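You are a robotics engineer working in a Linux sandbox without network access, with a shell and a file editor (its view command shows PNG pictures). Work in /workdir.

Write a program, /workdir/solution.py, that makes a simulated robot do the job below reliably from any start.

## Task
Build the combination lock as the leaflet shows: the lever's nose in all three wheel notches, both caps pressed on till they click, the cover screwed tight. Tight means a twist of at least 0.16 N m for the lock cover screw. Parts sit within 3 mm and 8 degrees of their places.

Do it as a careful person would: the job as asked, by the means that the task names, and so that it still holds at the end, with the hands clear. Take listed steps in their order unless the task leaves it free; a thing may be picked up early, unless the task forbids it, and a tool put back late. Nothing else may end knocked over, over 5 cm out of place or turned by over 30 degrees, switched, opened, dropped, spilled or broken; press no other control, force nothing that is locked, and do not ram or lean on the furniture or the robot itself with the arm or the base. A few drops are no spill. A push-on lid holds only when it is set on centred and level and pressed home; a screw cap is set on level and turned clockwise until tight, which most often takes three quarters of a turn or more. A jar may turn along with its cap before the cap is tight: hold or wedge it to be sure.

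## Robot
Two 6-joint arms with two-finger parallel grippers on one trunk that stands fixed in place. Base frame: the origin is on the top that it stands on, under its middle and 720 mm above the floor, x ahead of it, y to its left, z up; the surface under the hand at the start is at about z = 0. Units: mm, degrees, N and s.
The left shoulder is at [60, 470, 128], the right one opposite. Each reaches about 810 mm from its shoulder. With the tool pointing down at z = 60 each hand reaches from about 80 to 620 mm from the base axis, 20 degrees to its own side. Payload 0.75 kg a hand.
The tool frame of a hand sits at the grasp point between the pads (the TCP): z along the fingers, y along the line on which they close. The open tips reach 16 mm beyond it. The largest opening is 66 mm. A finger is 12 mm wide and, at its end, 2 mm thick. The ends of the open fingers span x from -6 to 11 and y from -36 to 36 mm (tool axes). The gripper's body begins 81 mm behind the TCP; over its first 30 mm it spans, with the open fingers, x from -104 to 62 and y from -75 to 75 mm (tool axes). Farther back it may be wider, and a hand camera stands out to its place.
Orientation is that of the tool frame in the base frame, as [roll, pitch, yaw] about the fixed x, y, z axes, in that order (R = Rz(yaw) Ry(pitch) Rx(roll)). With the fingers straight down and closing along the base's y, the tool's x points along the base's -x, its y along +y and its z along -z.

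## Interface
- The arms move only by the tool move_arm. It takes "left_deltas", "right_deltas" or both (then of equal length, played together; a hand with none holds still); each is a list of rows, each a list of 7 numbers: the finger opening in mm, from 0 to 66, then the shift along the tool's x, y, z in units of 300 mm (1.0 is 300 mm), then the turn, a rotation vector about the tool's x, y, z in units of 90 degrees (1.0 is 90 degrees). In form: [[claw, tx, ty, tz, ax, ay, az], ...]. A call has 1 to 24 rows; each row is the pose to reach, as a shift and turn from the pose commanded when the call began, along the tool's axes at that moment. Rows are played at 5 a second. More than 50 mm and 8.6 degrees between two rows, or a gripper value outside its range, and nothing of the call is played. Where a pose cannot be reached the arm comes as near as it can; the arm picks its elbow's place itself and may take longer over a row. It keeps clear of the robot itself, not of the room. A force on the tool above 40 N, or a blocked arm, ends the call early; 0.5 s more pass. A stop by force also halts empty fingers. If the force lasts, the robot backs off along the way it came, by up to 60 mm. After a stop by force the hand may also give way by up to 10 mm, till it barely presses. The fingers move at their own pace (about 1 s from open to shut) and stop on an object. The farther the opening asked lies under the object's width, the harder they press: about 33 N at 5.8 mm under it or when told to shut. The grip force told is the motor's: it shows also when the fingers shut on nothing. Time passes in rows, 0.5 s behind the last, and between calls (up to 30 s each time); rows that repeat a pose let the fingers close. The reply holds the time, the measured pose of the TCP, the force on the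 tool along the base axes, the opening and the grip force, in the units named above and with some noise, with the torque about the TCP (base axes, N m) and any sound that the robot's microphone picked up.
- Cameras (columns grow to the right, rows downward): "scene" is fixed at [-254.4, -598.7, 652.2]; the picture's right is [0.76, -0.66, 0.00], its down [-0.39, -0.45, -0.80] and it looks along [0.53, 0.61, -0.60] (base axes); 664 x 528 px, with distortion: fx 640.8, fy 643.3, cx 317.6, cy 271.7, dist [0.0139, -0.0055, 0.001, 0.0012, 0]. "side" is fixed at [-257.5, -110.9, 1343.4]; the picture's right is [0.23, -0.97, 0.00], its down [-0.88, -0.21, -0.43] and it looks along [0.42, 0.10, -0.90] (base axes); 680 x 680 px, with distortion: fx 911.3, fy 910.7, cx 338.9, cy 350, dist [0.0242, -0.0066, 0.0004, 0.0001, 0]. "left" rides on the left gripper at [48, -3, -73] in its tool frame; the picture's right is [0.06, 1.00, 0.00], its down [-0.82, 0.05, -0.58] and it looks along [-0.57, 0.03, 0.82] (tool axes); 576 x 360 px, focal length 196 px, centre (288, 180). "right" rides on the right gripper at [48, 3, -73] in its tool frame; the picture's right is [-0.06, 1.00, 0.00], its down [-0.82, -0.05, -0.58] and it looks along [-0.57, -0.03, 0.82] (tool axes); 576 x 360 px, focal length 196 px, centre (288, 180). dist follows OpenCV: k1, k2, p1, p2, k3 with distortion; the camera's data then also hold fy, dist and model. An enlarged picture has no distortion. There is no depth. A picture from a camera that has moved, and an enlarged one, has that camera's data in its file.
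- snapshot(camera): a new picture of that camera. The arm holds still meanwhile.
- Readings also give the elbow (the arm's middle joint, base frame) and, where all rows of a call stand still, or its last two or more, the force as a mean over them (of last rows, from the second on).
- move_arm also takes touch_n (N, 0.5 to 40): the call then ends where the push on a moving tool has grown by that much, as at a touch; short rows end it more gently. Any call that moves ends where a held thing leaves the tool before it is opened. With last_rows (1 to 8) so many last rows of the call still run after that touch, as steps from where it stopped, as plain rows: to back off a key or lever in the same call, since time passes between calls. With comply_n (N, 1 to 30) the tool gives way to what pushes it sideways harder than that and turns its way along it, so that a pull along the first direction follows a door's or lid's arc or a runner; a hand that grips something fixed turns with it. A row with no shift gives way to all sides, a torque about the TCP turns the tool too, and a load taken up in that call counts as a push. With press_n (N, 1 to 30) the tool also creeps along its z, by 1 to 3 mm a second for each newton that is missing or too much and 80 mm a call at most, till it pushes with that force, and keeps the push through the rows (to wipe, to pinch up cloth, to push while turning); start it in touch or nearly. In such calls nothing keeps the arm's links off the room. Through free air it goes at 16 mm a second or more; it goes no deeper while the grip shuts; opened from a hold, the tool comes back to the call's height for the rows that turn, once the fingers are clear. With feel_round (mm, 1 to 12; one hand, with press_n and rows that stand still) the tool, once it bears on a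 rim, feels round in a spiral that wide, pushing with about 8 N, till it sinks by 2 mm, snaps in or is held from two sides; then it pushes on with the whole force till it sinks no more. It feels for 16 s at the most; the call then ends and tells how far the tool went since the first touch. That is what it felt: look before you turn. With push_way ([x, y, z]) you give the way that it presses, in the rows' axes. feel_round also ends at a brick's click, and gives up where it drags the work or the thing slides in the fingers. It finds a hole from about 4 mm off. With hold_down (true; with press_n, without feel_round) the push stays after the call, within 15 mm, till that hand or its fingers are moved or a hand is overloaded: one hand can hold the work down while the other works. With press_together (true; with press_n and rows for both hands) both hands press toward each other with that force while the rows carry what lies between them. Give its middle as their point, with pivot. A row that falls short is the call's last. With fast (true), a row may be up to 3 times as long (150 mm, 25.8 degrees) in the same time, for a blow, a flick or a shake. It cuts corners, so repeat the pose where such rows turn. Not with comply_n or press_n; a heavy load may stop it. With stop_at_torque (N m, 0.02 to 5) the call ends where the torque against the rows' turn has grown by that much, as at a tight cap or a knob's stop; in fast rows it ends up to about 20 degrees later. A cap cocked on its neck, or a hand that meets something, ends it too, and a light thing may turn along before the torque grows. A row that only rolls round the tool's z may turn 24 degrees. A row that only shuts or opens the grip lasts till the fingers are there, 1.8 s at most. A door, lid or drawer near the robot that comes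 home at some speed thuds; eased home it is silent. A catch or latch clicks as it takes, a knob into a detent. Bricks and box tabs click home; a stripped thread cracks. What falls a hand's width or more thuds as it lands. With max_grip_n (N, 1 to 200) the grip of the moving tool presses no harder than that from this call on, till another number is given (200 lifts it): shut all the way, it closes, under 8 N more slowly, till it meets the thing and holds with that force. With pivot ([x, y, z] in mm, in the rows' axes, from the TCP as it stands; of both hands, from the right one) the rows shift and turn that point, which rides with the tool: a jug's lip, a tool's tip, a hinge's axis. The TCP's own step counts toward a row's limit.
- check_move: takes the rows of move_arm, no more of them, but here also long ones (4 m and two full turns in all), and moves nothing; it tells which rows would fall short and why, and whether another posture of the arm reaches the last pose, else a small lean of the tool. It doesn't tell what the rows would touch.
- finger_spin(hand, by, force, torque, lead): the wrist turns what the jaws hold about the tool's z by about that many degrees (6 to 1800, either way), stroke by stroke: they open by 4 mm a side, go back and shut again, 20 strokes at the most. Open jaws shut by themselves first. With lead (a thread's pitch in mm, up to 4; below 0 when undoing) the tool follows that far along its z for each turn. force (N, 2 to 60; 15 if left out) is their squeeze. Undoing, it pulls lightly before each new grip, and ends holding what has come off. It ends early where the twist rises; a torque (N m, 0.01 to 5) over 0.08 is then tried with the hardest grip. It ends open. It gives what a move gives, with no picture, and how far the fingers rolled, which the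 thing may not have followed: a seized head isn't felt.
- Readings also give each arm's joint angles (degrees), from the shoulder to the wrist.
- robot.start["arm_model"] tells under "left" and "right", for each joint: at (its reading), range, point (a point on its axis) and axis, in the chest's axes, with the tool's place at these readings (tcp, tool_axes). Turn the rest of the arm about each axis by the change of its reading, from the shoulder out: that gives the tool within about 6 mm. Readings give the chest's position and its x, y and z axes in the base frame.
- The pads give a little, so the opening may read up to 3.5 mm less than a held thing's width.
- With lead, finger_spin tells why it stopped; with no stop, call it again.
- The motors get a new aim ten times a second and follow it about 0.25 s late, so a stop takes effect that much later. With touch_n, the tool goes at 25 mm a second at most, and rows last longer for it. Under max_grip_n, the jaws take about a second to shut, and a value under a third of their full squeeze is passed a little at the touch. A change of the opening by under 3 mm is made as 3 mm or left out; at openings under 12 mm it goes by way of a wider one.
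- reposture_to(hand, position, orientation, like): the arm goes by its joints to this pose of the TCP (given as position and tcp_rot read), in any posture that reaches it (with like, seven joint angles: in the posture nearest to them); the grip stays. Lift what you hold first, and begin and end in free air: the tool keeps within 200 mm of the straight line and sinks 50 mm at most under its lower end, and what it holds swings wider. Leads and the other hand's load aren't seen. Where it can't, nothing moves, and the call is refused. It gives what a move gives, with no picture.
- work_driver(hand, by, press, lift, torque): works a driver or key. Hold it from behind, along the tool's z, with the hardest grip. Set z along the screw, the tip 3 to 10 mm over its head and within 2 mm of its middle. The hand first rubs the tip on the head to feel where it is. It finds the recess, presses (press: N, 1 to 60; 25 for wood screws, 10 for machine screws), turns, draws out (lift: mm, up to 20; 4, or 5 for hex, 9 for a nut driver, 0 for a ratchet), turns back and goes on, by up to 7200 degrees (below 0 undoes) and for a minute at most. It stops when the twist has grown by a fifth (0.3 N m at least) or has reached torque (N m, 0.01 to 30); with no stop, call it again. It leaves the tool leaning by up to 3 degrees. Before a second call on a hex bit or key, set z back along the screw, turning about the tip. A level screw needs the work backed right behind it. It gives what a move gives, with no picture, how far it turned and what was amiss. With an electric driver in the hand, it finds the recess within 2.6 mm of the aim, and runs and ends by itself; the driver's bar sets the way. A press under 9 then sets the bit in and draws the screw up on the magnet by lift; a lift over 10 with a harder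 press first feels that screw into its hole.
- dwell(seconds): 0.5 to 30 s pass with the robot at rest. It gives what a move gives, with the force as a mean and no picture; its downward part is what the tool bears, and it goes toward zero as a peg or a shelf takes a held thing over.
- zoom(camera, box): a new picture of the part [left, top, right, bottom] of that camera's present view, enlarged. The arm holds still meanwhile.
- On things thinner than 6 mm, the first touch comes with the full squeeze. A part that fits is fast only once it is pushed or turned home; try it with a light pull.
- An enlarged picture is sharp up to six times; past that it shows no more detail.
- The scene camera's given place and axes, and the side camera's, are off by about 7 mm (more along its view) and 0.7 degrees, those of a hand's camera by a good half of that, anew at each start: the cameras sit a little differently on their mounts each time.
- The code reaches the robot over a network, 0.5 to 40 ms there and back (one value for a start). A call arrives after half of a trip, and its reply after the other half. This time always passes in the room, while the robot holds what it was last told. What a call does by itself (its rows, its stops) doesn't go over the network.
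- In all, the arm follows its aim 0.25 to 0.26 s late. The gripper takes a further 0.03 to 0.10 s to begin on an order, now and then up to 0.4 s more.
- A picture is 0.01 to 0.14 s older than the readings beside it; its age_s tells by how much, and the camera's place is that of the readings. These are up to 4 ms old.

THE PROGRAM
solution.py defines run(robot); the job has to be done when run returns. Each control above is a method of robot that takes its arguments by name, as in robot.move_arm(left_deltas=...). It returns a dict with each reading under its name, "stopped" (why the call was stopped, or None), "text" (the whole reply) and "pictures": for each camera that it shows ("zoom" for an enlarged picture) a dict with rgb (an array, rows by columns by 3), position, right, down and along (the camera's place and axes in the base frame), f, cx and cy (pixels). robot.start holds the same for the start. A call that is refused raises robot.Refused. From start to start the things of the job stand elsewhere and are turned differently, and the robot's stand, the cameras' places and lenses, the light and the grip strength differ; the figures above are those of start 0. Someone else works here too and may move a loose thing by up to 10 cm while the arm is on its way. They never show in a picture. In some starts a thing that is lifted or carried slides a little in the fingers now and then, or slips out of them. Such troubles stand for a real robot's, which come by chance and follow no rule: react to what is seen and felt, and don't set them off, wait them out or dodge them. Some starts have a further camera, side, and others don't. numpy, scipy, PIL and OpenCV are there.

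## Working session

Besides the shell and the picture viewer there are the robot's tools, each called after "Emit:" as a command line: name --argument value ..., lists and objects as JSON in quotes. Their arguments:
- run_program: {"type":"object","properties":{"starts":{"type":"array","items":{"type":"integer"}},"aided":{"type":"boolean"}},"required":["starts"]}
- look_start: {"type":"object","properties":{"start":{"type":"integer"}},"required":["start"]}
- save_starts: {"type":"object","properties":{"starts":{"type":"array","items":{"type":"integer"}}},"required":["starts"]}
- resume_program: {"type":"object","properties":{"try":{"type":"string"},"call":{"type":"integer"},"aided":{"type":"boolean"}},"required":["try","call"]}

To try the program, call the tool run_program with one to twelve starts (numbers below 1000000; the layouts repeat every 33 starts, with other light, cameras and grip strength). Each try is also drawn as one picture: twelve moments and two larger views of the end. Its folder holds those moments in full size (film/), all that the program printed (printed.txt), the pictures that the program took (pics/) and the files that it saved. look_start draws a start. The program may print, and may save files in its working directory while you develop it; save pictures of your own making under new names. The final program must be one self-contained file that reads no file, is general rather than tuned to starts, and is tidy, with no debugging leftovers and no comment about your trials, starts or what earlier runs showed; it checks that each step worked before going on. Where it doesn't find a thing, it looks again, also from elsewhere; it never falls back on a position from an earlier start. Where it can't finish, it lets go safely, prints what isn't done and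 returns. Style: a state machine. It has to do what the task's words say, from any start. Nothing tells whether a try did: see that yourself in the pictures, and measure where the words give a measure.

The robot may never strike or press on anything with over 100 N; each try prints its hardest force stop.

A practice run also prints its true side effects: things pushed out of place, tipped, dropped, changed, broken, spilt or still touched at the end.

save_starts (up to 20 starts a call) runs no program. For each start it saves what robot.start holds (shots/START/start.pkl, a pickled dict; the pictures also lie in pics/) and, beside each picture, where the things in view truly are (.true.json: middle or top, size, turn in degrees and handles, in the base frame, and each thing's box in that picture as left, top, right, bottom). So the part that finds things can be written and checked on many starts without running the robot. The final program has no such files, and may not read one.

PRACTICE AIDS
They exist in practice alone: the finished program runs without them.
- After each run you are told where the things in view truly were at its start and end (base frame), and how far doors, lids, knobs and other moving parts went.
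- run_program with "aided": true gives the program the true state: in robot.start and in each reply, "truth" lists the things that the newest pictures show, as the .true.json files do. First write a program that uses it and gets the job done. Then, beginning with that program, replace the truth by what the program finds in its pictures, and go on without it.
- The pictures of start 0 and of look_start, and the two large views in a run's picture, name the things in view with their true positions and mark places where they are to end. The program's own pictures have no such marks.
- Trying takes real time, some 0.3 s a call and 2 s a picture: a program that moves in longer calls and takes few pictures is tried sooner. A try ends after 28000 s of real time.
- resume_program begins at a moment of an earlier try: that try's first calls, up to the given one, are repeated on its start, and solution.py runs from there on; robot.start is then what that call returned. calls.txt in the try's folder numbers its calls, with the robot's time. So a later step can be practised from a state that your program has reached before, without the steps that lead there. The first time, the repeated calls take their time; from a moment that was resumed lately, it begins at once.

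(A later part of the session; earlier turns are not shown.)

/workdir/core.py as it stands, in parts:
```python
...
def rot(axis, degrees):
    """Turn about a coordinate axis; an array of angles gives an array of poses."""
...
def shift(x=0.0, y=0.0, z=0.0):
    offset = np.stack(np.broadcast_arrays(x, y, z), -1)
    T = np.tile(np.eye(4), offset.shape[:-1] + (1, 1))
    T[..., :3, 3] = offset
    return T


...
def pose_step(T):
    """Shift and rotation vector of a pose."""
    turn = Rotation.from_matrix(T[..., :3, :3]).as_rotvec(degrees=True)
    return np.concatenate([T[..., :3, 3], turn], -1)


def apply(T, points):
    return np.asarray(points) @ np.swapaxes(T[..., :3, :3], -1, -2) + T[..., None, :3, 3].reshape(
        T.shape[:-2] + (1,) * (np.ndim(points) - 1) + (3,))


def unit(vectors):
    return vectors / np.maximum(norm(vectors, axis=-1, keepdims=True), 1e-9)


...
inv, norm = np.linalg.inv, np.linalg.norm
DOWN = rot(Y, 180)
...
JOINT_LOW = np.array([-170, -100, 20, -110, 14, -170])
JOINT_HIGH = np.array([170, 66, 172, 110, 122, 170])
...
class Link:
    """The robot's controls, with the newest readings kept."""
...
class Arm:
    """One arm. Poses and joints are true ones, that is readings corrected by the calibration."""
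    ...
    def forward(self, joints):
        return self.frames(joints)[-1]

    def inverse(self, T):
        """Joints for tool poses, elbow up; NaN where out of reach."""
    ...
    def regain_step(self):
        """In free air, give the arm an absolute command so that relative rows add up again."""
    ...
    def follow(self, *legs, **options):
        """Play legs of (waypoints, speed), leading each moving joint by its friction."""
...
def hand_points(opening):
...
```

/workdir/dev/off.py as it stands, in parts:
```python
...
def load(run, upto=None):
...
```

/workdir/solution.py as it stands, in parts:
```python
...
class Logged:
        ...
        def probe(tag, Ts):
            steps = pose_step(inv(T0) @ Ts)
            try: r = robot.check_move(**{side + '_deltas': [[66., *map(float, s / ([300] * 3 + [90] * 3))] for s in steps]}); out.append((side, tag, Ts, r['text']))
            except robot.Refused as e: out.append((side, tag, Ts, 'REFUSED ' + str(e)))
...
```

```bash
cd /workdir && cat src/80_job.py build.py dev/log.py dev/h.py dev/e8.py dev/e5.py
```

```text
# ---------------------------------------------------------------- the job

class Job:
    """The state machine: every state is a method that returns the next one."""

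    def __init__(self, robot):
        self.link = Link(robot)
        self.arms = self.left, self.right = Arm(self.link, 'left'), Arm(self.link, 'right')
        self.parts = leaflet()
        self.base = self.ground = self.space = self.part = self.move = self.held = None

    # ------------------------------------------------------------ helpers

    def others(self, part=None):
        return [(BASE, self.base)] + [p.placed for p in self.parts if p.pose is not None and p is not part]

    def travel(self, arm, T, load=()):
        """Take the hand, and the points of what it holds, to a pose by a clear way."""
        if not arm.in_step:
            arm.regain_step()
        points = np.vstack([hand_points(arm.opening if len(load) == 0 else self.move.width), *load])
        path = self.space.route(arm, arm.inverse(T), points)
        arm.trim = np.zeros(6)
        if not arm.follow((path[:1], 25), (path[1:-1], 40), (path[-2:-1], 40), (path[-1:], 18)):
            raise Trouble('the arm was stopped on its way')

    def park(self, arm):
        T = shift(300, -380 * arm.sign, 230) @ rot(Z, 25 * arm.sign) @ DOWN
        if norm(arm.pose[:3, 3] - T[:3, 3]) > 30:
            self.travel(arm, T)

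    def rise(self, arm, height):
        start = arm.forward(arm.aim)
        if not arm.go(shift(z=height) @ start, 12):
            raise Trouble('the arm was stopped while rising')

    def look(self, arm, shape, pose, margin):
        return take_view(arm, (apply(pose, shape.corners)[:, None] + margin * np.vstack([np.eye(3), -np.eye(3)])).reshape(-1, 3))

    def check_hold(self):
        width = self.move.arm.read('grip_width')
        if not -4.5 < width - self.move.width < 1.5:
            raise Trouble(f'the {self.part.name} is not in the fingers')

    def carry(self, goal):
        load = apply(self.held, self.part.shape.corners)
        self.travel(self.move.arm, goal @ inv(self.held), [load])
        self.check_hold()

    def let_go(self):
        arm = self.move.arm
        arm.grip(jaw_opening(self.move.width))
        self.held = None
        self.rise(arm, HOVER)

    # ------------------------------------------------------------ states

    def choose(self):
        self.part = next((part for part in self.parts if not part.fitted), None)
        return self.plan if self.part else None

    def plan(self):
        self.space = Space(self.ground, self.others(self.part))
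        task = self.space, self.arms, self.part.kind, self.part.pose, self.base @ self.part.target
        self.move = plan_move(*task, [])
        if self.move.cost > 2 * MOVE_COST:
            self.move = plan_move(*task, self.space.clearings(4))
        if not np.isfinite(self.move.cost):
            raise Trouble(f'no grip leads the {self.part.name} to its place')
        self.part.pose = self.move.start
        m = self.move; note('PLAN', self.part.name, m.arm.side, round(m.cost, 1), 'final' if m.final else m.goal[:3, 3], 'tilts', [round(float(angle_between((p @ m.grip)[:3, 2], -UP))) for p in (m.start, m.goal)], m.arm.inverse(m.start @ m.grip).round(), m.arm.inverse(m.goal @ m.grip).round(), 'pt', inv(m.grip)[:3, 3]) #dev
        return self.pick

    def pick(self):
        part, move, arm = self.part, self.move, self.move.arm
        self.park(self.arms[arm is self.left])
        hover = shift(z=HOVER) @ part.pose @ move.grip
        arm.opening = max(jaw_opening(move.width), 44)
        self.travel(arm, shift(z=14) @ hover)
        arm.land(hover, 1.0, tries=1)
        view = self.look(arm, *part.placed, 8)
        found = fit(part.shape, part.pose, [view], (3, 3, 0.7, 0.3, 0.3, 4), 2.5, others=self.others(part))
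        part.pose = found.pose
        grasp = part.pose @ move.grip
        clear = apply(part.pose, part.shape.corners)[:, Z].max() - apply(grasp, (0, 0, FINGER_TIP))[Z] + 3
        arm.opening = jaw_opening(move.width)
        arm.land(grasp, 1.3, clear, tries=3)
        arm.grip(0)
        miss = apply(inv(arm.pose), grasp[:3, 3]) * (1, 0, 1)
        note('  grip', arm.read('grip_width'), arm.read('grip_force'), 'miss', miss) #dev
        self.check_hold()
        self.held = shift(*miss) @ inv(move.grip)
        self.rise(arm, HOVER)
        return self.align if move.final else self.set_down

    def set_down(self):
        move, arm = self.move, self.move.arm
        self.carry(shift(z=24) @ move.goal)
        arm.land(shift(z=8) @ move.goal @ inv(self.held), 2.0, tries=2)
        arm.go(move.goal @ inv(self.held), 3)
        self.part.pose = arm.pose @ self.held
        self.let_go()
        return self.plan

    def align(self):
        part, move, arm = self.part, self.move, self.move.arm
        self.seat = shift(z=-part.drop) @ inv(self.base) @ move.goal
        self.carry(shift(z=part.entry + 26) @ self.base @ self.seat)
        arm.land(shift(z=part.entry + 12) @ self.base @ self.seat @ inv(self.held), 1.0, tries=1)
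        self.sight()
        return self.insert

    def sight(self):
        part, arm = self.part, self.move.arm
        part.pose = arm.pose @ self.held
        wide, close = self.look(arm, BASE, self.base, 0), self.look(arm, *part.placed, 10)
        self.base = fit(BASE, self.base, [wide, close], (2, 2, 1.5, 0.15, 0.15, 0.6), 2.0, others=self.others(), slack=0.05).pose
        for other in self.parts:
            if other.fitted:
                other.pose = self.base @ other.seat
        fits = [fit(part.shape, shift(z=-slid) @ part.pose, [close], (1.0, 0.3, 1.2, 0.5, 1.5, 1.5), 1.5, axes=close.tool) for slid in (0, 3, 6)]
        found = max(zip(fits, (0, 0.03, 0.04)), key=lambda pair: pair[0].score - pair[1])[0]
        note('  HELD', pose_step(inv(close.tool) @ found.pose @ inv(self.held)), [round(f.score, 2) for f in fits]) #dev
        self.held = inv(close.tool) @ found.pose

    def insert(self):
        part, arm = self.part, self.move.arm
        home = self.base @ self.seat @ inv(self.held)
        arm.land(shift(z=part.entry + 3) @ home, 0.8)
        lifts = np.arange(0, part.drop + 3, 0.5)
        free = np.isfinite(self.space.crowding(shift(z=lifts - 0.8) @ home, hand_points(jaw_opening(self.move.width))))
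        lowest = lifts[free.argmax()] if free.any() else part.drop
        heights = np.r_[np.arange(part.entry - 5, lowest + 2, -12), lowest]
        for height in heights:
            moved = arm.go(shift(z=height) @ home, 3)
            error = arm.pose[:3, 3] - (shift(z=height) @ home)[:3, 3]
            note('  push', height, error, arm.read('wrist_force'), arm.read('grip_width')) #dev
            if not moved or error[Z] > 3:
                return self.blocked
        return self.release

    def blocked(self):
        raise Trouble('blocked')

    def release(self):
        part, arm = self.part, self.move.arm
        self.let_go()
        part.pose, part.fitted = self.base @ part.seat, True
        arm.grip(max(arm.opening, 44))
        wide, close = self.look(arm, BASE, self.base, 0), self.look(arm, *part.placed, 8)
        self.base = fit(BASE, self.base, [wide, close], (2, 2, 1.5, 0.15, 0.15, 0.6), 2.0, others=self.others(), slack=0.05).pose
        found = fit(part.shape, self.base @ part.seat, [close], (0.3, 0.3, 3, 1, 1, 4), 2.5, others=self.others(part))
        note('SEATED', part.name, pose_step(inv(self.base @ part.seat) @ found.pose), round(found.score, 2)) #dev
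        return self.choose

    def run(self, state):
        while state:
            state = state()
"""python3 build.py [dev files...]  -> solution.py; lines that end in #dev are left out of the final build"""
import glob, sys
text = ''.join(open(f).read() for f in sorted(glob.glob('/workdir/src/*.py'))).rstrip() + '\n'
open('/workdir/core.py', 'w').write(text + 'def note(*a): pass\n')
if len(sys.argv) == 1:
    text = ''.join(l for l in text.splitlines(True) if not l.rstrip().endswith('#dev'))
for f in sys.argv[1:]:
    text += '\n\n' + open(f).read()
open('/workdir/solution.py', 'w').write(text)
print(len(text.splitlines()), 'lines')
import pickle, time
np.set_printoptions(precision=2, suppress=True, linewidth=200)
LOG = []
def _strip(r):
    d = {k: v for k, v in r.items() if k != 'pictures'}
    d['pictures'] = {c: {k: v for k, v in p.items() if k != 'rgb'} for c, p in (r.get('pictures') or {}).items()}
    return d
class Logged:
    def __init__(s, robot):
        s.robot = robot; s.start = robot.start; s.Refused = robot.Refused
        LOG.append(('start', {}, _strip(robot.start)))
    def __getattr__(s, name):
        def f(**kw):
            r = getattr(s.robot, name)(**kw); LOG.append((name, kw, _strip(r)))
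            extra = [l for l in r.get('text', '').splitlines() if l.split(':')[0].split('_')[0] not in ('left', 'right', 't', 'chest position', 'chest axes') and 'allow a turn' not in l]
            if extra and name not in ('zoom', 'snapshot'): note('  >>', name, ' | '.join(extra)[:400])
            return r
        return f
def save_log(): pickle.dump(LOG, open('log.pkl', 'wb'))
_out = None
def note(*a):
    global _out
    if _out is None: _out = open('notes.txt', 'a')
    print(f'[{len(LOG)-1}]', *a, file=_out, flush=True)
_fit = fit; _ov = [0]
def _name(shape): return next((k for k, v in globals().items() if v is shape and k.isupper()), '?')
def fit(shape, pose, views, spread, reach, axes=np.eye(4), others=(), slack=0.3):
    f = _fit(shape, pose, views, spread, reach, axes, others, slack)
    if len(views) <= 2 and _name(shape) != '?':
        fr = make_pose(apply(pose, shape.middle), axes[:3, :3]); _ov[0] += 1
        note('  fit', _ov[0], _name(shape), pose_step(inv(fr) @ f.pose @ inv(pose) @ fr), 'score %.2f n %d' % (f.score, f.seen))
        v = views[0]; im = np.clip(v.rgb[..., ::-1] * min(2., 110 / np.median(v.rgb)), 0, 255).astype('uint8').copy()
        P, px, n, sc = seen_edges(shape, f.pose, v, others)
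        for p in px: cv2.circle(im, tuple((p * 16).astype(int)), 10, (0, 255, 0), -1, cv2.LINE_AA, 4)
        cv2.putText(im, f'{_ov[0]} {_name(shape)} {f.score:.2f}', (4, 18), 0, .6, (0, 255, 255), 2); cv2.imwrite(f'ov{_ov[0]:03d}.jpg', im)
    return f
def known_job(robot, start=0):
    job = Job(Logged(robot)); K = pickle.loads(KNOWN)[start]
    for a, (o, m) in zip(job.arms, K['cal']): a.offset, a.mount = o, m; a.aim = a.joints
    job.base = K['base']
    for p in job.parts: p.pose = K['poses'][p.name]
    job.ground = np.zeros(MAP_SHAPE, np.float32)
    def block(x0, x1, y0, y1, h):
        (i0, i1), (j0, j1) = map_cells(np.array([[x0, y0], [x1, y1]])); job.ground[i0:i1, j0:j1] = h
    block(280, 515, 215, 400, 10); block(208, 370, -260, -62, 10); block(400, 600, -560, -270, 100); block(220, 380, -480, -345, 60); block(410, 470, -260, -40, 30)
    block(545, 700, -600, 800, 400); block(-200, 700, 548, 800, 1000); block(-45, 45, -45, 45, 66); block(-200, 25, -30, 30, 1000)
    return job
ARM_KEYS = ('offset', 'trim', 'opening', 'command', 'aim', 'in_step', 'lens', 'frame', 'told_mount', 'mount')
def save_state(job, tag, offset=0):
    n = len(LOG) - 1 + offset; m = job.move
    d = dict(reading=_strip(job.link.reading), arms=[{k: getattr(a, k) for k in ARM_KEYS} for a in job.arms],
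             parts=[{k: v for k, v in vars(p).items() if k != 'kind'} for p in job.parts], part=job.part and job.parts.index(job.part),
             move=m and dict(vars(m), arm=job.arms.index(m.arm)), n=n,
             rest={k: v for k, v in vars(job).items() if isinstance(v, (np.ndarray, int, float, str, type(None))) and k not in ('part', 'move', 'space')})
    d['rest']['ground'] = job.ground.astype(np.float16)
    pickle.dump(d, open(f'state_{n}.pkl', 'wb')); note('STATE', n, tag)
def load_state(robot, path):
    d = pickle.load(open('/workdir/runs/' + path, 'rb')); real = robot.start
    class Pre: start = pickle.load(open('/workdir/shots/0/start.pkl', 'rb'))
    job = Job(Pre); job.link.robot = Logged(robot); job.link.reading = real if 'left_position' in real else d['reading']
    vars(job).update(d['rest']); job.ground = job.ground.astype(np.float32)
    for a, v in zip(job.arms, d['arms']): vars(a).update(v)
    for p, v in zip(job.parts, d['parts']): vars(p).update(v)
    if d['part'] is not None: job.part = job.parts[d['part']]
    if d['move']: job.move = Move(**dict(d['move'], arm=job.arms[d['move']['arm']]))
    job.space = Space(job.ground, job.others(job.part))
    return job, d['n']
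def drive(job, state, until=lambda: False, offset=0):
    try:
        while state and not until():
            if state.__name__ in ('choose', 'insert', 'release', 'tighten'): save_state(job, state.__name__ + ' ' + (job.part.name if job.part else ''), offset)
            state = state()
    finally:
        save_log()
class J(Job):
    def insert(self):
        part, arm = self.part, self.move.arm
        if 'cap' not in part.name: return Job.insert(self)
        home = self.base @ self.seat @ inv(self.held)
        arm.land(shift(z=part.entry + 3) @ home, 0.8)
        for height in (5, 2, -1, -4, -8, -12, -16, -20):
            moved = arm.go(shift(z=height) @ home, 3)
            note('  press', height, arm.pose[:3, 3] - home[:3, 3], arm.read('wrist_force'), arm.read('grip_width'))
            if not moved or 'click' in self.link.reading['text']: break
        arm.go(shift(z=arm.pose[2, 3] - home[2, 3]) @ home, 5)
        return self.release
    def blocked(self):
        arm = self.move.arm
        arm.send([arm.command] * 5, press_n=8, feel_round=4); arm.lose_step()
        home = self.base @ self.seat @ inv(self.held)
        note('  felt', arm.pose[:3, 3] - home[:3, 3])
        if arm.pose[2, 3] - home[2, 3] > self.part.entry - 3: raise Trouble('blocked')
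        return self.release
def run(robot):
    job = known_job(robot); job.__class__ = J
    drive(job, job.choose, lambda: job.parts[-2].fitted)
BODY = np.array(list(product((-104, -50, 0, 70), (-75, 0, 75), (-81, -111, -200))) + [(0, 0, 16), (0, 45, 0), (0, -45, 0), (65, 0, -61)], float)
def feasible(arm, T):
    q = arm.inverse(T); ok = np.all((q > JOINT_LOW) & (q < JOINT_HIGH), -1) & (q[:, 2] > 20)
    P = apply(T, BODY)
    ok &= (P[..., 2].min(1) > 135) & (P[..., 0].max(1) < 570) & (P[..., 1].max(1) < 490) & (norm(T[:, :2, 3], axis=1) > 175) & (norm(P[..., :2], axis=-1).min(1) > 60) & (P[..., 0].min(1) > 20)
    if arm.side == 'left': ok &= arm.frames(np.nan_to_num(q))[0][:, 1, 3] < 490
    return ok, q
def survey(link, arm):
    ys = (60, 200, 340) if arm.side == 'left' else (-60, -190, -320)
    k = 0
    for lap in (0, 1):
        spots = [(x, y) for i, y in enumerate(ys) for x in (110, 260, 410)[::1 - 2 * (i % 2)]]
        for x, y in spots[::1 - 2 * lap]:
            yaw, way, slant = grid(np.arange(0, 360, 15), np.arange(0, 360, 30), (8, 18, 28))
            T = shift(x, y, 0) @ rot(Z, way) @ rot(Y, slant) @ rot(Z, yaw - way) @ DOWN @ shift(z=-320) @ rot(Y, 10) @ inv(shift(*arm.mount[:3, 3]))
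            ok, q = feasible(arm, T)
            want = 130 * np.sin(k * 0.9 + lap)
            cost = abs(q[:, 5] - want) / 30 + abs(wrap(way - 137.5 * k)) / 60 + abs(slant - (24 if k % 3 else 10)) / 10
            k += 1
            if not ok.any(): note('none', x, y); continue
            i = np.argmin(np.where(ok, cost, 1e9))
            arm.follow([q[i]], hold=1)
            note(arm.side, x, y, q[i], way[i], slant[i], arm.joints - q[i])
            link.call('snapshot', camera=arm.side); link.call('zoom', camera=arm.side, box=[144, 0, 432, 180])
def goto(arm, T, **k): return arm.follow([arm.inverse(T)], **k)
def settle_test(link, a):
    rng = np.random.default_rng(int(link.reading['left_position'][0] * 10))
    out = []
    for trial in range(8):
        T = shift(rng.uniform(240, 300), rng.uniform(40, 160), 135) @ rot(Z, rng.uniform(-150, 30)) @ DOWN
        goto(a, shift(z=40) @ T)
        qt = a.inverse(T); qup = a.inverse(shift(z=14) @ T); d = np.sign(qt - qup); d[[0, 3, 5]] = 1
        qup[[0, 3, 5]] -= (0.6, 1.0, 1.0)
        for it in range(5):
            a.follow([qup], speed=20)
            a.follow([qt], speed=5 if trial % 2 else 20, hold=1)
            e = a.joints - qt; ep = (a.pose - T)[:3, 3]
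            a.sag = a.sag - e * (1 if it == 0 else 0.5)
            out.append(('ilc', trial, it, e, ep))
            if it >= 3 or trial >= 4:
                pass
        if trial >= 4:
            for it in range(3):
                J = np.array([(a.forward(a.joints + np.eye(6)[j] * 0.01) - a.pose)[:2, 3] * 100 for j in (3, 4)]).T
                dq = np.linalg.solve(J, (T - a.pose)[:2, 3]); c = a.command.copy(); c[3:5] += dq
                b = c.copy(); b[3:5] -= d[3:5] * 1.2
                a.send([b, b, c, c]); a.aim[3:5] += dq
                out.append(('wrist', trial, it, a.joints - qt, (a.pose - T)[:3, 3]))
        for it in range(3):
            dq = a.inverse(shift(z=-4) @ a.pose) - a.joints
            a.follow([a.aim + dq], speed=2)
            out.append(('push', trial, it, a.joints - qt, (a.pose - T)[:3, 3]))
    pickle.dump(out, open('settle.pkl', 'wb'))
def run(robot):
    link = Link(Logged(robot)); L, R = Arm(link, 'left'), Arm(link, 'right')
    try:
        L.regain_step(); R.regain_step()
        goto(R, shift(300, -380, 230) @ rot(Z, 20) @ DOWN)
        survey(link, L)
        goto(L, shift(330, 330, 230) @ rot(Z, -30) @ DOWN)
        survey(link, R)
        goto(R, shift(300, -380, 230) @ rot(Z, 20) @ DOWN)
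        settle_test(link, L)
    finally:
        save_log()
```

```bash
cd /workdir && cat dev/off.py dev/fake.py dev/prep.py /tmp/t6.py /tmp/t2.py; ls runs; ls runs/012_start0 | head -30; cat runs/012_start0/printed.txt | tail -30
```

```text
"""offline access to logged runs"""
import pickle, glob, os, time, sys
from core import *
np.set_printoptions(precision=2, suppress=True, linewidth=200)
class _R: pass
def load(run, upto=None):
    if not run.startswith('/'): run = '/workdir/runs/' + run
    L = pickle.load(open(run + '/log.pkl', 'rb'))
    R = _R(); R.start = L[0][2]; link = Link(R); arms = [Arm(link, 'left'), Arm(link, 'right')]
    fs = sorted((f for f in glob.glob(run + '/pics/*.png') if '/000_' not in f), key=lambda f: int(os.path.basename(f).split('_')[0]))
    files = dict(zip([i for i, l in enumerate(L) if l[0] in ('snapshot', 'zoom')], fs))
    views = []; truth = {}
    for i, (n, kw, r) in enumerate(L[:upto]):
        if 'left_position' in r: link.reading = r
        for t in r.get('truth') or []:
            key = t['name']
            if key in ('wheel spacer', 'lock cover screw'):
                k = 0
                while f'{key}{k}' in truth and norm(np.subtract(truth[f'{key}{k}']['centre'], t['centre'])) > 5: k += 1
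                key = f'{key}{k}'
            truth.setdefault(key, t)
        if n in ('snapshot', 'zoom') and kw['camera'] in ('left', 'right'):
            p = dict(list(r['pictures'].values())[0]); p['rgb'] = cv2.imread(files[i])[..., ::-1].copy()
            v = View(arms[kw['camera'] == 'right'], p); v.i = i; v.kind = n; views.append(v)
    return L, arms, views, truth
def calibrated(run):
    L, arms, views, truth = load(run); f = f'/workdir/runs/{run}/cal.pkl'
    if not os.path.exists(f):
        Z_ = [v for v in views[:72] if v.kind == 'zoom']; e = calibrate(arms, Z_)
        pickle.dump(([(a.offset, a.mount) for a in arms], {v.i: v.correction for v in Z_}, e), open(f, 'wb'))
    A, C, e = pickle.load(open(f, 'rb'))
    for a, (o, m) in zip(arms, A): a.offset, a.mount = o, m
    for v in views: v.correction = C.get(v.i, C.get(v.i + 1, np.eye(4))); v.update()
    return L, arms, views, truth
from mont import mont
def overlay(view, items, k=1, col=(0,255,0), crop=None):
    im = cv2.resize(np.clip(view.rgb[..., ::-1]*min(2.,110/np.median(view.rgb)),0,255).astype('uint8'), None, fx=k, fy=k, interpolation=cv2.INTER_CUBIC); allp = []
    for shape, pose in items:
        P, px, n, sc = seen_edges(shape, pose, view, [it for it in items if it[0] is not shape]); allp.append(px)
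        for p, d in zip((px + .5) * k - .5, n):
            t = np.array([-d[1], d[0]]) * 1.5
            cv2.line(im, tuple(((p - t) * 16).astype(int)), tuple(((p + t) * 16).astype(int)), col, 1, cv2.LINE_AA, 4)
    if crop and len(np.vstack(allp)):
        allp = np.vstack(allp) * k; c = (allp.min(0) + allp.max(0)) / 2; r = np.ptp(allp, axis=0).max() / 2 * 1.25 + 8
        M = np.array([[1, 0, r - c[0]], [0, 1, r - c[1]]]) * crop / (2 * r); im = cv2.warpAffine(im, M, (crop, crop), flags=cv2.INTER_LINEAR)
    return im
def measure(make, par, pose, views, spread, reach=2, fixed=(), others=(), slack=.3, rounds=14, end=.2):
    """fit pose and dimensions"""
    par = dict(par); keys = [k for k in par if k not in fixed]; p0 = np.array([par[k] for k in keys], float) + np.arange(1, len(keys) + 1) ** 2 * 1.3e-4 + .003
    frame = shift(*pose[:3, 3]); st = np.zeros(6 + 2 * len(views) + len(keys)); K = len(keys)
    stiff = 1 / np.r_[spread, np.full(2 * len(views), slack), np.full(K, 2.)] ** 2
    def build(s): return make(**{**par, **dict(zip(keys, p0 + s[len(s) - K:]))}), frame @ small_pose(s[:6]) @ inv(frame) @ pose
    for blur in list(np.geomspace(reach, end, rounds)) + [end] * 3:
        sh, T = build(st); N = np.diag(stiff); g = -stiff * st; alt = []
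        for j in list(range(6)) + list(range(len(st) - K, len(st))):
            s = st.copy(); s[j] += 1e-4; alt.append((j, *build(s)))
        sc_all = []
        for i, v in enumerate(views):
            P, px, n, sc = seen_edges(sh, T, v, others)
            if len(P) < 6: continue
            full = apply(T, sh.outline(apply(inv(T), v.eye))[0]); idx = np.array([np.argmin(norm(full - p, axis=1)) for p in P])
            w = np.hypot(blur * sc, .8); off, s_ = find_edges(v, px + sc[:, None] * st[6 + 2 * i:8 + 2 * i], n, w)
            J = np.zeros((len(P), len(st))); J[:, 6 + 2 * i:8 + 2 * i] = n
            for j, s2, T2 in alt:
                f2 = apply(T2, s2.outline(apply(inv(T2), v.eye))[0])
                if len(f2) == len(full): J[:, j] = ((v.project(f2[idx])[0] - px) * n).sum(1) / sc / 1e-4
            W = s_ * (sc / w) ** 2; N += J.T @ (W[:, None] * J); g += J.T @ (W * off / sc); sc_all.append(s_)
        st += np.linalg.solve(N, g)
    sd = np.sqrt(np.diag(inv(N)))
    print(' '.join(f'{k}={a:.2f}({b:.2f})' for k, a, b in zip(keys, p0 + st[len(st) - K:], sd[len(st) - K:])), 'score %.2f' % np.concatenate(sc_all).mean())
    sh, T = build(st); print('  pose', pose_step(T), 'drift', np.std(st[6:6 + 2 * len(views)]))
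    return sh, T
def use_cal(arms, views, run):
    A, C, e = pickle.load(open(f'/workdir/runs/{run}/cal.pkl', 'rb'))
    for a, (o, m) in zip(arms, A): a.offset, a.mount = o, m
    for v in views: v.update()
def tri(obs):
    A = np.zeros((3, 3)); b = np.zeros(3)
    for v, px in obs:
        d = unit(v.on_plane(px, 0) - v.eye); M = np.eye(3) - np.outer(d, d); A += M; b += M @ v.eye
    return np.linalg.solve(A, b)
SH = {'brass lock wheel': WHEEL, 'steel lock wheel': WHEEL, 'copper lock wheel': WHEEL, 'wheel spacer': SPACER, 'drive disc': DISC, 'lock bolt': BOLT, 'lock lever': LEVER,
      'relock spring': SPRING, 'relock plunger': PLUNGER, 'lock cover': COVER, 'post cap': POST_CAP, 'lever cap': LEVER_CAP, 'lock cover screw': SCREW}
STARTS = (0, 1, 3, 7, 8, 9, 11, 13, 16, 19, 20, 22)
def crops(views, p, r=45, n=4, size=300):
    p = np.array(p, float); c = []
    for v in views:
        px, d = v.project(p)
        if d > 50 and v.inside(px, 25) and not finger_shape(round(v.width, 1)).hides(apply(inv(v.tool), p[None]), apply(inv(v.tool), v.eye), 3)[0]: c.append((v.focal / d, v, px))
    c.sort(key=lambda x: -x[0]); out = []
    for sc, v, px in c[:n]:
        k = size / (2 * r * sc); M = np.array([[k, 0, size / 2 - k * px[0]], [0, k, size / 2 - k * px[1]]])
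        out.append(cv2.warpAffine(np.clip(v.rgb[..., ::-1] * min(2., 110 / np.median(v.rgb)), 0, 255).astype('uint8'), M, (size, size), flags=cv2.INTER_CUBIC))
    return out + [np.zeros((size, size, 3), 'uint8')] * (n - len(out))
"""kinematic stand-in for the robot, to catch slips in the code"""
import pickle, numpy as np
from scipy.spatial.transform import Rotation as Rot
class Fake:
    class Refused(Exception): pass
    def __init__(s, n=0):
        s.start = pickle.load(open(f'/workdir/shots/{n}/start.pkl', 'rb')); s.r = {k: v for k, v in s.start.items() if k != 'pictures'}; s.t = 0
        s.P = {h: (np.array(s.r[h + '_position']), Rot.from_euler('xyz', s.r[h + '_tcp_rot'], degrees=True)) for h in ('left', 'right')}
    def rep(s):
        r = dict(s.r, stopped=None, t=s.t)
        for h, (p, R) in s.P.items(): r[h + '_position'] = p; r[h + '_tcp_rot'] = R.as_euler('xyz', degrees=True)
        return r
    def move_arm(s, **k):
        for h in s.P:
            if h + '_deltas' in k:
                rows = np.array(k[h + '_deltas']); assert len(rows) <= 24
                d = np.diff(np.vstack([np.zeros(7), rows]), axis=0)
                assert np.linalg.norm(d[:, 1:4], axis=1).max() * 300 < 50, d; assert np.linalg.norm(d[:, 4:], axis=1).max() * 90 < 8.6, np.linalg.norm(d[:, 4:], axis=1) * 90
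                p, R = s.P[h]; s.P[h] = (p + R.apply(rows[-1, 1:4] * 300), R * Rot.from_rotvec(rows[-1, 4:] * 90, degrees=True)); s.t += .2 * len(rows) + .55
        return s.rep()
    def reposture_to(s, hand, position, orientation, like=None):
        s.P[hand] = (np.array(position), Rot.from_euler('xyz', orientation, degrees=True)); return s.rep()
    def snapshot(s, camera): return {'pictures': {camera: s.start['pictures'][camera]}}
    def zoom(s, camera, box): return {'pictures': {'zoom': s.start['pictures'][camera]}}
"""offline: calibration + truth-seeded part poses for the aided harness -> dev/known.pkl"""
from dev.off import *
NAMES = {'brass wheel': 'brass lock wheel', 'steel wheel': 'steel lock wheel', 'copper wheel': 'copper lock wheel', 'spacer 1': 'wheel spacer0', 'spacer 2': 'wheel spacer1', 'spacer 3': 'wheel spacer2',
  'drive disc': 'drive disc', 'post cap': 'post cap', 'bolt': 'lock bolt', 'lever': 'lock lever', 'lever cap': 'lever cap', 'spring': 'relock spring', 'plunger': 'relock plunger', 'cover': 'lock cover', 'screw 1': 'lock cover screw0', 'screw 2': 'lock cover screw1'}
if __name__ == '__main__':
    L, arms, views, truth = calibrated('008_start0'); vs = [v for v in views[:72] if v.kind == 'zoom']
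    base = fit(BASE, shift(277.2, 72.1, 0) @ rot(Z, -90), vs, [4, 4, 1, .1, .1, 2], 3.); print(pose_step(base.pose), base.score)
    poses = {}; ims = []
    for p in leaflet():
        t = truth[NAMES[p.name]]; best = None
        rest = p.kind.rests[0]; z0 = max(t['foot_top_z'][0], 0)
        for yaw in (range(0, 360, 30) if p.kind is screw else (t['yaw'], t['yaw'] + 180) if p.kind is lever else (t['yaw'],)):
            T = shift(t['centre'][0] - 1.3, t['centre'][1] + .5, z0) @ rot(Z, yaw) @ rest
            f = fit(p.shape, T, vs, [3, 3, .7, .01, .01, 15 if p.kind is screw else .01 if p.kind.round else 3], 2.5)
            if best is None or f.score > best.score: best = f
        poses[p.name] = best.pose; print(p.name, pose_step(best.pose), round(best.score, 2), t['yaw'], heading(best.pose[:3, 0]))
        v = max(vs, key=lambda v: len(seen_edges(p.shape, best.pose, v)[0]) / norm(v.eye - best.pose[:3, 3])); ims.append(overlay(v, [(p.shape, best.pose)], k=3, crop=220))
    mont(ims, 'pics/m1.png', 8)
    pickle.dump({0: dict(cal=[(a.offset, a.mount) for a in arms], base=base.pose, poses=poses)}, open('dev/known.pkl', 'wb'))
import os,time; os.chdir('/tmp')
import solution as S
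from solution import *
from dev.fake import Fake
S.note=lambda *a: print(*a)
job=known_job(Fake(0))
for p in job.parts:
    job.part=p
    for k in range(4):
        t=time.time(); job.plan(); m=job.move; p.pose=m.goal; print('   %.1fs'%(time.time()-t))
        if m.final: break
from dev.off import *
from mont import mont
def fmask(v):
    m=np.ones((360,576),np.uint8)
    k=v.focal/195.6
    for P in ([[0,130],[110,125],[245,105],[250,160],[170,360],[0,360]],[[576,150],[480,140],[345,112],[335,165],[420,360],[576,360]]):
        cv2.fillPoly(m,[((np.array(P)-[288,180])*k+v.centre).astype(np.int32)],0)
    return m
corner=np.array([-40,-440.]); cell=2; shape=(330,540)
out=[]
for s in sys.argv[1:]:
    L,arms,views,truth=calibrated('008_start'+s); t=time.time()
    hs=np.r_[-4:24:2,24:124:4]
    S=np.zeros((len(hs),)+shape,np.float32)
    pre=[]
    for v in views:
        g=np.log(v.rgb.astype(np.float32).mean(2)+12)
        g=cv2.GaussianBlur(g,(0,0),1.0 if v.kind=='zoom' else 0.6)
        m=fmask(v).astype(np.float32); m[:2]=m[-2:]=0; m[:,:2]=m[:,-2:]=0
        u,w=np.meshgrid(np.arange(576),np.arange(360)); ray=unit(np.dstack([(u-v.centre[0])/v.focal,(w-v.centre[1])/v.focal,np.ones(u.shape)]))@v.pose[:3,:3].T
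        m*=np.clip((-ray[...,2]-0.55)/0.15,0,1)
        pre.append(np.dstack([g,m]).astype(np.float32))
    for k,h in enumerate(hs):
        G=np.zeros(shape+(2,),np.float32); Q=np.zeros(shape,np.float32); N=Q.copy(); N2=Q.copy()
        for v,p in zip(views,pre):
            w=v.from_above(p,corner,cell,shape,h); m=cv2.erode(w[...,1].copy(),None); g=w[...,0].copy()
            gx=cv2.Sobel(g,-1,1,0,scale=1/8); gy=cv2.Sobel(g,-1,0,1,scale=1/8); n=m/np.sqrt(gx*gx+gy*gy+0.012**2)
            gx*=n; gy*=n; G[...,0]+=gx; G[...,1]+=gy; Q+=gx*gx+gy*gy; N+=m; N2+=m*m
        S[k]=((G**2).sum(2)-Q)/(N*N-N2+20)
    print(s,time.time()-t,'views',np.percentile(N,[10,50,90]))
    np.save(f'/tmp/S{s}.npy',S.astype(np.float16))
    B=np.array([cv2.GaussianBlur(x,(0,0),2) for x in S]); H=hs[B.argmax(0)]; C=B.max(0)
    im=cv2.applyColorMap(np.clip(np.sqrt(np.maximum(H+4,0))*22,0,255).astype('uint8'),cv2.COLORMAP_JET)*np.clip(C/0.15,0,1)[...,None]
    st=[]
    for v,p in zip(views,pre):
        w=v.from_above(v.rgb,corner,cell,shape,5).astype(np.float16); w[v.from_above(p,corner,cell,shape,5)[...,1]<.9]=np.nan; st.append(w)
    mo=np.nan_to_num(np.nanmedian(np.array(st,np.float32),0))
    out+=[np.clip(mo[::-1,::-1,::-1]*100/np.median(mo),0,255).astype('uint8'),im.astype('uint8')[::-1,::-1]]
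mont(out,'pics/m1.png',2,900)
001_start0
004_start0
005_start0
005_start2
005_start4
006_start0
006_start2
007_start0
007_start2
008_start0
008_start1
008_start11
008_start13
008_start16
008_start19
008_start20
008_start22
008_start3
008_start7
008_start8
008_start9
009_start0
010_start0
011_start0
012_start0
013_start0
calls.txt
film
film.png
log.pkl
notes.txt
ov001.jpg
ov002.jpg
ov003.jpg
ov004.jpg
ov005.jpg
ov006.jpg
ov007.jpg
ov008.jpg
ov009.jpg
ov010.jpg
ov011.jpg
ov012.jpg
ov013.jpg
ov014.jpg
ov015.jpg
ov016.jpg
ov017.jpg
ov018.jpg
ov019.jpg
ov020.jpg
ov021.jpg
ov022.jpg
ov023.jpg
ov024.jpg
ov025.jpg
Traceback (most recent call last):
  File "solution.py", line 1242, in run
    drive(job, job.choose, lambda: job.parts[-2].fitted)
    ~~~~~^^^^^^^^^^^^^^^^^^^^^^^^^^^^^^^^^^^^^^^^^^^^^^^
  File "solution.py", line 1216, in drive
    state = state()
  File "solution.py", line 1070, in pick
    self.check_hold()
    ~~~~~~~~~~~~~~~^^
  File "solution.py", line 1022, in check_hold
    raise Trouble(f'the {self.part.name} is not in the fingers')
<run_path>.Trouble: the bolt is not in the fingers
```

View /workdir/start0/pics/000_scene.png

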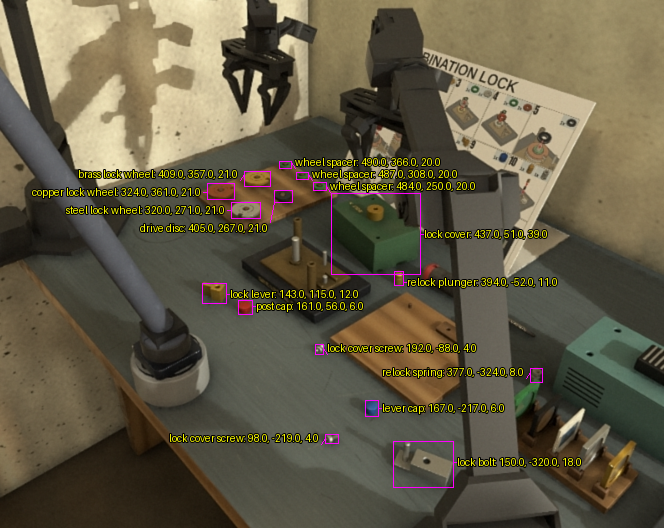

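```bash
cd /workdir && tail -32 runs/012_start0/notes.txt | cut -c1-260; tail -8 runs/012_start0/calls.txt | cut -c1-200; python3 -c "
import json
for t in json.load(open('shots/0/pics/000_scene.true.json')): print({k:v for k,v in t.items() if k!='box'})
" | cut -c1-250
```

```text
[158]   land [0.42 0.71 1.3 ] [-0.04 -0.07 -0.15 -0.11  0.33  0.13]
[160]   fit 51 BASE [ 0.27  0.    0.01 -0.03  0.12  0.15] score 0.59 n 402
[160]   fit 52 POST_CAP [ 0.02  0.27  0.27  0.01  0.35 -0.  ] score 0.54 n 133
[160]   fit 53 POST_CAP [-0.17  0.34 -2.25 -0.    0.29 -0.  ] score 0.53 n 132
[160]   fit 54 POST_CAP [ 0.44  0.09  0.43  0.15 -1.04  0.02] score 0.37 n 135
[160]   HELD [ 0.04 -0.01  0.46 -0.05  0.34  0.04] [0.54, 0.53, 0.37]
[160] STATE 160 insert post cap
[161]   land [0.45 0.01 0.55] [-0.09 -0.11  0.07  0.1  -0.14  0.08]
[162]   press 5 [0.16 0.12 7.45] [0.1, -1.9, 8.2] 19.9
[163]   press 2 [0.08 0.42 2.95] [0.5, -0.5, 6.7] 19.9
[164]   >> move_arm heard: snap
[164]   press -1 [-0.41  0.52  1.84] [1.0, -3.3, 11.1] 19.9
[165]   press -4 [-0.4   0.43  1.84] [1.7, -1.5, 12.6] 19.9
[166]   press -8 [-0.39  0.53  1.83] [-1.4, 1.2, 17.8] 19.9
[167]   press -12 [-0.38  0.54  1.71] [-1.6, 3.9, 23.3] 19.9
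[168]   press -16 [-0.27  0.35  1.11] [-3.1, 6.1, 24.1] 19.9
[169]   press -20 [ 0.06  0.06 -0.21] [-2.9, 7.5, 26.2] 19.9
[170] STATE 170 release post cap
[175]   fit 55 BASE [-0.44  0.28  0.06  0.03 -0.01 -0.15] score 0.59 n 488
[175]   fit 56 POST_CAP [-0.19 -0.01  2.26  0.26  0.04 -0.01] score 0.57 n 171
[175] SEATED post cap [-0.03 -0.2   2.26 -0.04  0.26 -0.01] 0.57
[175] STATE 175 choose post cap
[175] PLAN bolt right 7.1 final tilts [10, 10] [ 38. -25. 158.  14.  45.  95.] [ 62.  27.  87.   6.  57. 149.] pt [23.08  0.   27.44]
[178]   land [-1.51  0.4  -1.74] [ 0.29  0.33  0.2   0.19 -0.21  0.12]
[179]   fit 57 BOLT [-0.65 -0.3   0.59  0.18  0.2  -0.04] score 0.73 n 232
[180]   >> move_arm right hand out of reach, approached as far as the arm can: row 5 (row 5: the arm would meet the robot's body; short by 6.0 mm and 1.0 degrees)
[180]   land [ 1.59  0.36 39.41] [-0.1  -7.28 -4.95 -2.35 11.89  3.57]
[181]   >> move_arm right hand out of reach, approached as far as the arm can: row 14 (row 14: the arm would meet the robot's body; short by 7.0 mm and 0.0 degrees)
[181]   land [-4.14 -1.67 39.54] [ 0.03 -8.02 -4.52 -1.97 13.06  3.93]
[182]   >> move_arm right hand out of reach, approached as far as the arm can: row 13 (row 13: the arm would meet the robot's body; short by 3.0 mm and 0.0 degrees)
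[182]   land [-9.35 -1.78 41.57] [ 0.31 -8.45 -4.64 -1.35 14.62  3.69]
[183]   grip 0.0 26.0 miss [-9.55  0.   39.45]
176 282.2 s move_arm
177 286.8 s move_arm
178 288.7 s move_arm
179 288.8 s zoom
180 290.4 s move_arm
181 293.7 s move_arm
182 296.9 s move_arm
183 298.2 s move_armTraceback (most recent call last):
  File "<string>", line 3, in <module>
    for t in json.load(open('shots/0/pics/000_scene.true.json')): print({k:v for k,v in t.items() if k!='box'})
                                                                                        ^^^^^^^
AttributeError: 'str' object has no attribute 'items'
```

```bash
cd /workdir && cat dev/e9.py; cat > dev/e9.py <<'EOF'
def run(robot):
    link = Link(robot); rng = np.random.default_rng(1); out = []
    L, R = Arm(link, 'left'), Arm(link, 'right')
    L.regain_step(); R.regain_step()
    L.follow(([L.inverse(shift(300, 330, 230) @ rot(Z, -25) @ DOWN)], 30))
    R.follow(([R.inverse(shift(300, -250, 230) @ DOWN)], 30))
    a = R
    for zone in (0, 1):
        n = 0
        while n < 350:
            if zone == 0:
                r, w = rng.uniform(125, 230), rng.uniform(0, 95); p = a.shoulder[:2] + r * np.array([np.cos(np.radians(w)), np.sin(np.radians(w))])
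            else:
                r, w = rng.uniform(65, 140), rng.uniform(-80, 60); p = r * np.array([np.cos(np.radians(w)), np.sin(np.radians(w))])
            way = rng.uniform(0, 360)
            T = shift(*p, rng.uniform(15, 70)) @ rot(Z, way) @ rot(Y, rng.uniform(0, 1) ** 1.5 * 45) @ rot(Z, rng.uniform(0, 360)) @ DOWN
            up = shift(z=200 - T[2, 3]) @ T
            if zone == 1: up = shift(*(60 * unit(p))) @ up
            q = a.inverse(np.array([up, T]))
            if not np.all((q > JOINT_LOW) & (q < JOINT_HIGH)): continue
            mid = a.forward((a.command + q[0]) / 2)
            steps = pose_step(inv(a.forward(a.command)) @ np.array([mid, up, T]))
            rows = [[40.0, *map(float, s / ([300] * 3 + [90] * 3))] for s in steps]
            try: t = robot.check_move(right_deltas=rows)['text']
            except robot.Refused as e: t = 'refused ' + str(e)
            out.append((zone, T, t)); n += 1
    pickle.dump(out, open('probe.pkl', 'wb'))
EOF
python3 build.py dev/log.py dev/e9.py
```

```text
def run(robot):
    link = Link(robot); out = []
    for side in ('right', 'left'):
        a = Arm(link, side); T0 = a.read_pose()
        def probe(tag, Ts):
            steps = pose_step(inv(T0) @ Ts)
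            try: r = robot.check_move(**{side + '_deltas': [[66., *map(float, s / ([300] * 3 + [90] * 3))] for s in steps]}); out.append((side, tag, Ts, r['text']))
            except robot.Refused as e: out.append((side, tag, Ts, 'REFUSED ' + str(e)))
        for head in ((20, 70) if side == 'right' else (-45,)):
            for z in (15, 70, 150):
                for yaw in range(-150, 151, 50):
                    r = np.arange(330, 95, -10.)
                    probe(('shoulder', head, z, yaw), shift(a.shoulder[0] + r * np.cos(np.radians(head)), a.shoulder[1] + r * np.sin(np.radians(head)), z) @ rot(Z, head + yaw) @ DOWN)
        for way in ((0, -45, -90) if side == 'right' else (45,)):
            for z in (15, 150):
                for yaw in range(-135, 181, 45):
                    r = np.arange(200, 8, -8.)
                    probe(('mast', way, z, yaw), shift(r * np.cos(np.radians(way)), r * np.sin(np.radians(way)), z) @ rot(Z, way + yaw) @ DOWN)
    pickle.dump(out, open('probe.pkl', 'wb'))
1192 lines
```

Emit:
run_program --starts '[0]'

```text
start 0: the program ran to its end; ended at 27 s after 704 calls; force stops 0; side effects: none; picture: runs/014_start0/film.png
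truly, at the start (base frame, mm): brass lock wheel middle [409.0, 357.0, 21.0], turned -58.0 degrees; wheel spacer middle [490.0, 366.0, 20.0], turned -93.0 degrees; steel lock wheel middle [320.0, 271.0, 21.0], turned -153.0 degrees; wheel spacer middle [487.0, 308.0, 20.0], turned -93.0 degrees; copper lock wheel middle [324.0, 361.0, 21.0], turned -23.0 degrees; wheel spacer middle [484.0, 250.0, 20.0], turned -93.0 degrees; drive disc middle [405.0, 267.0, 21.0], turned -93.0 degrees; lock bolt middle [150.0, -320.0, 18.0], turned -67.0 degrees; lock lever middle [143.0, 115.0, 12.0], turned -61.0 degrees; relock spring middle [377.0, -324.0, 8.0], turned -1.0 degrees; relock plunger middle [394.0, -52.0, 11.0], turned 170.0 degrees; lock cover middle [437.0, 51.0, 39.0], turned 79.0 degrees; post cap middle [161.0, 56.0, 6.0], turned 44.0 degrees; lever cap middle [167.0, -217.0, 6.0], turned -114.0 degrees; lock cover screw middle [192.0, -88.0, 4.0], turned 26.0 degrees; lock cover screw middle [98.0, -219.0, 4.0], turned -57.0 degrees
truly, at the end (base frame, mm): brass lock wheel middle [409.0, 357.0, 21.0], turned -58.0 degrees; wheel spacer middle [490.0, 366.0, 20.0], turned -93.0 degrees; steel lock wheel middle [320.0, 271.0, 21.0], turned -153.0 degrees; wheel spacer middle [487.0, 308.0, 20.0], turned -93.0 degrees; copper lock wheel middle [324.0, 361.0, 21.0], turned -23.0 degrees; wheel spacer middle [484.0, 250.0, 20.0], turned -93.0 degrees; drive disc middle [405.0, 267.0, 21.0], turned -93.0 degrees; lock bolt middle [150.0, -320.0, 18.0], turned -67.0 degrees; lock lever middle [143.0, 115.0, 12.0], turned -61.0 degrees; relock spring middle [377.0, -324.0, 8.0], turned -1.0 degrees; relock plunger middle [394.0, -52.0, 11.0], turned 170.0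 degrees; lock cover middle [437.0, 51.0, 39.0], turned 79.0 degrees; post cap middle [161.0, 56.0, 6.0], turned 44.0 degrees; lever cap middle [167.0, -217.0, 6.0], turned -114.0 degrees; lock cover screw middle [192.0, -88.0, 4.0], turned 26.0 degrees; lock cover screw middle [98.0, -219.0, 4.0], turned -57.0 degrees
```

```bash
cd /workdir && cat > /tmp/t7.py <<'EOF'
from dev.off import *
import collections, re
out = pickle.load(open('/workdir/runs/014_start0/probe.pkl','rb'))
print(collections.Counter(re.sub(r'[-\d.]+','#',t)[:150] for z,T,t in out).most_common(8))
arm = load('008_start0', 1)[1][1]
from scipy.optimize import differential_evolution
for zone in (0,1):
    D=[(T, 'row 3' in t and 'body' in t) for z,T,t in out if z==zone and ('row 1' not in t and 'row 2' not in t)]
    Ts=np.array([d[0] for d in D]); bad=np.array([d[1] for d in D]); print(zone,len(bad),bad.sum())
    c = arm.shoulder[:2] if zone==0 else np.zeros(2)
    P=apply(Ts,hand_points(40.)); r=norm(P[...,:2]-c,axis=-1); z=P[...,2]
    best=[]
    for H in range(60,330,10):
        m=np.where(z<H,r,999).min(1)
        for R in range(20,130,4):
            best.append((((m<R)!=bad).sum(),(bad&(m>=R)).sum(),(~bad&(m<R)).sum(),H,R))
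    print(sorted(best)[:5]); print(sorted(b for b in best if b[1]<=2)[:5])
    def f(p):
        m=np.minimum(np.where(z<p[0],r-p[1],999),np.where(z<p[2],r-p[3],999)).min(1)
        return (3*(bad&(m>=0))+(~bad&(m<0))).sum()
    res=differential_evolution(f,[(40,140),(20,150),(100,330),(10,120)],maxiter=30,seed=0,polish=False); print(res.x,res.fun)
    if zone==0:
        q=arm.inverse(Ts); 
        for i in np.flatnonzero(bad)[:25]: print(q[i].round(), round(norm(Ts[i,:2,3]-c)), Ts[i,2,3].round())
EOF
python3 /tmp/t7.py
```

```text
[('every row is in reach', 349), ("right hand would fall short: row # (row #: the arm would meet the robot's body; short by # mm and # degrees; no clear posture reaches the last pose fr", 229), ('right hand would fall short: row #, # (row #: joint # at its end (# is at the shoulder); short by # mm and # degrees; another posture of the arm reach', 61), ('right hand would fall short: row #, # (row #: joint # at its end (# is at the shoulder); short by # mm and # degrees; no clear posture reaches the las', 56), ("right hand would fall short: row # (row #: the arm would meet the robot's body; short by # mm and # degrees; another posture of the arm reaches the la", 3), ('right hand would fall short: row # (row #: joint # at its end (# is at the shoulder); short by # mm and # degrees; another posture of the arm reaches ', 2)]
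0 308 115
[(np.int64(22), np.int64(10), np.int64(12), 80, 120), (np.int64(24), np.int64(16), np.int64(8), 80, 116), (np.int64(25), np.int64(6), np.int64(19), 80, 124), (np.int64(25), np.int64(7), np.int64(18), 90, 116), (np.int64(26), np.int64(21), np.int64(5), 70, 120)]
[(np.int64(32), np.int64(2), np.int64(30), 90, 124), (np.int64(38), np.int64(1), np.int64(37), 90, 128), (np.int64(38), np.int64(2), np.int64(36), 100, 120), (np.int64(38), np.int64(2), np.int64(36), 130, 108), (np.int64(40), np.int64(0), np.int64(40), 100, 124)]
[ 81.03 122.52 104.38  53.11] 24.0
[  4. -29. 160.  20.  50.  88.] 146 30.0
[ -8. -36. 159.  24.  46. 142.] 179 58.0
[ 87. -27. 164. -29.  52.  -5.] 129 18.0
[ 79. -37. 156.  -1.  57. -95.] 141 58.0
[ -19.   -8.  143.   20.   78. -147.] 145 62.0
[-46. -31. 162.  39.  62. -43.] 154 55.0
[ 87. -22. 152. -19.  68. 165.] 136 55.0
[ 30. -28. 158.  -9.  53.  86.] 137 32.0
[ 46. -26. 149.  -7.  65. -24.] 145 61.0
[ 95. -51. 170.  -1.  38.  46.] 146 35.0
[117. -34. 157. -19.  63.  72.] 133 58.0
[ 14. -37. 159.   3.  57. 147.] 129 46.0
[ 49. -27. 151.  -0.  62. -51.] 141 54.0
[ 30. -25. 153. -10.  63. -19.] 130 45.0
[ 34. -27. 153.   0.  60. -95.] 137 48.0
[-18. -26. 155.  24.  59.  50.] 155 51.0
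[  49.  -37.  155.   -8.   58. -121.] 148 64.0
[ 53. -32. 153. -13.  64. -92.] 139 63.0
[ 42.   2. 148. -25.  70. -19.] 132 23.0
[  5. -21. 156.   1.  44. 105.] 163 18.0
[ 67. -28. 154. -17.  60. -72.] 143 49.0
[  53.  -31.  155.   -7.   56. -118.] 146 49.0
[ 41. -29. 160.  -5.  43.  61.] 152 24.0
[ 41. -15. 147.  -3.  68. -54.] 136 46.0
[ 31. -34. 158. -11.  58. -32.] 127 44.0
1 275 117
[(np.int64(34), np.int64(14), np.int64(20), 110, 40), (np.int64(34), np.int64(16), np.int64(18), 70, 60), (np.int64(34), np.int64(21), np.int64(13), 80, 52), (np.int64(36), np.int64(24), np.int64(12), 70, 56), (np.int64(36), np.int64(32), np.int64(4), 70, 52)]
[(np.int64(88), np.int64(1), np.int64(87), 110, 68), (np.int64(90), np.int64(1), np.int64(89), 110, 72), (np.int64(90), np.int64(1), np.int64(89), 130, 60), (np.int64(92), np.int64(2), np.int64(90), 120, 64), (np.int64(97), np.int64(2), np.int64(95), 150, 56)]
[ 69.79  59.69 171.59  10.41] 28.0
```

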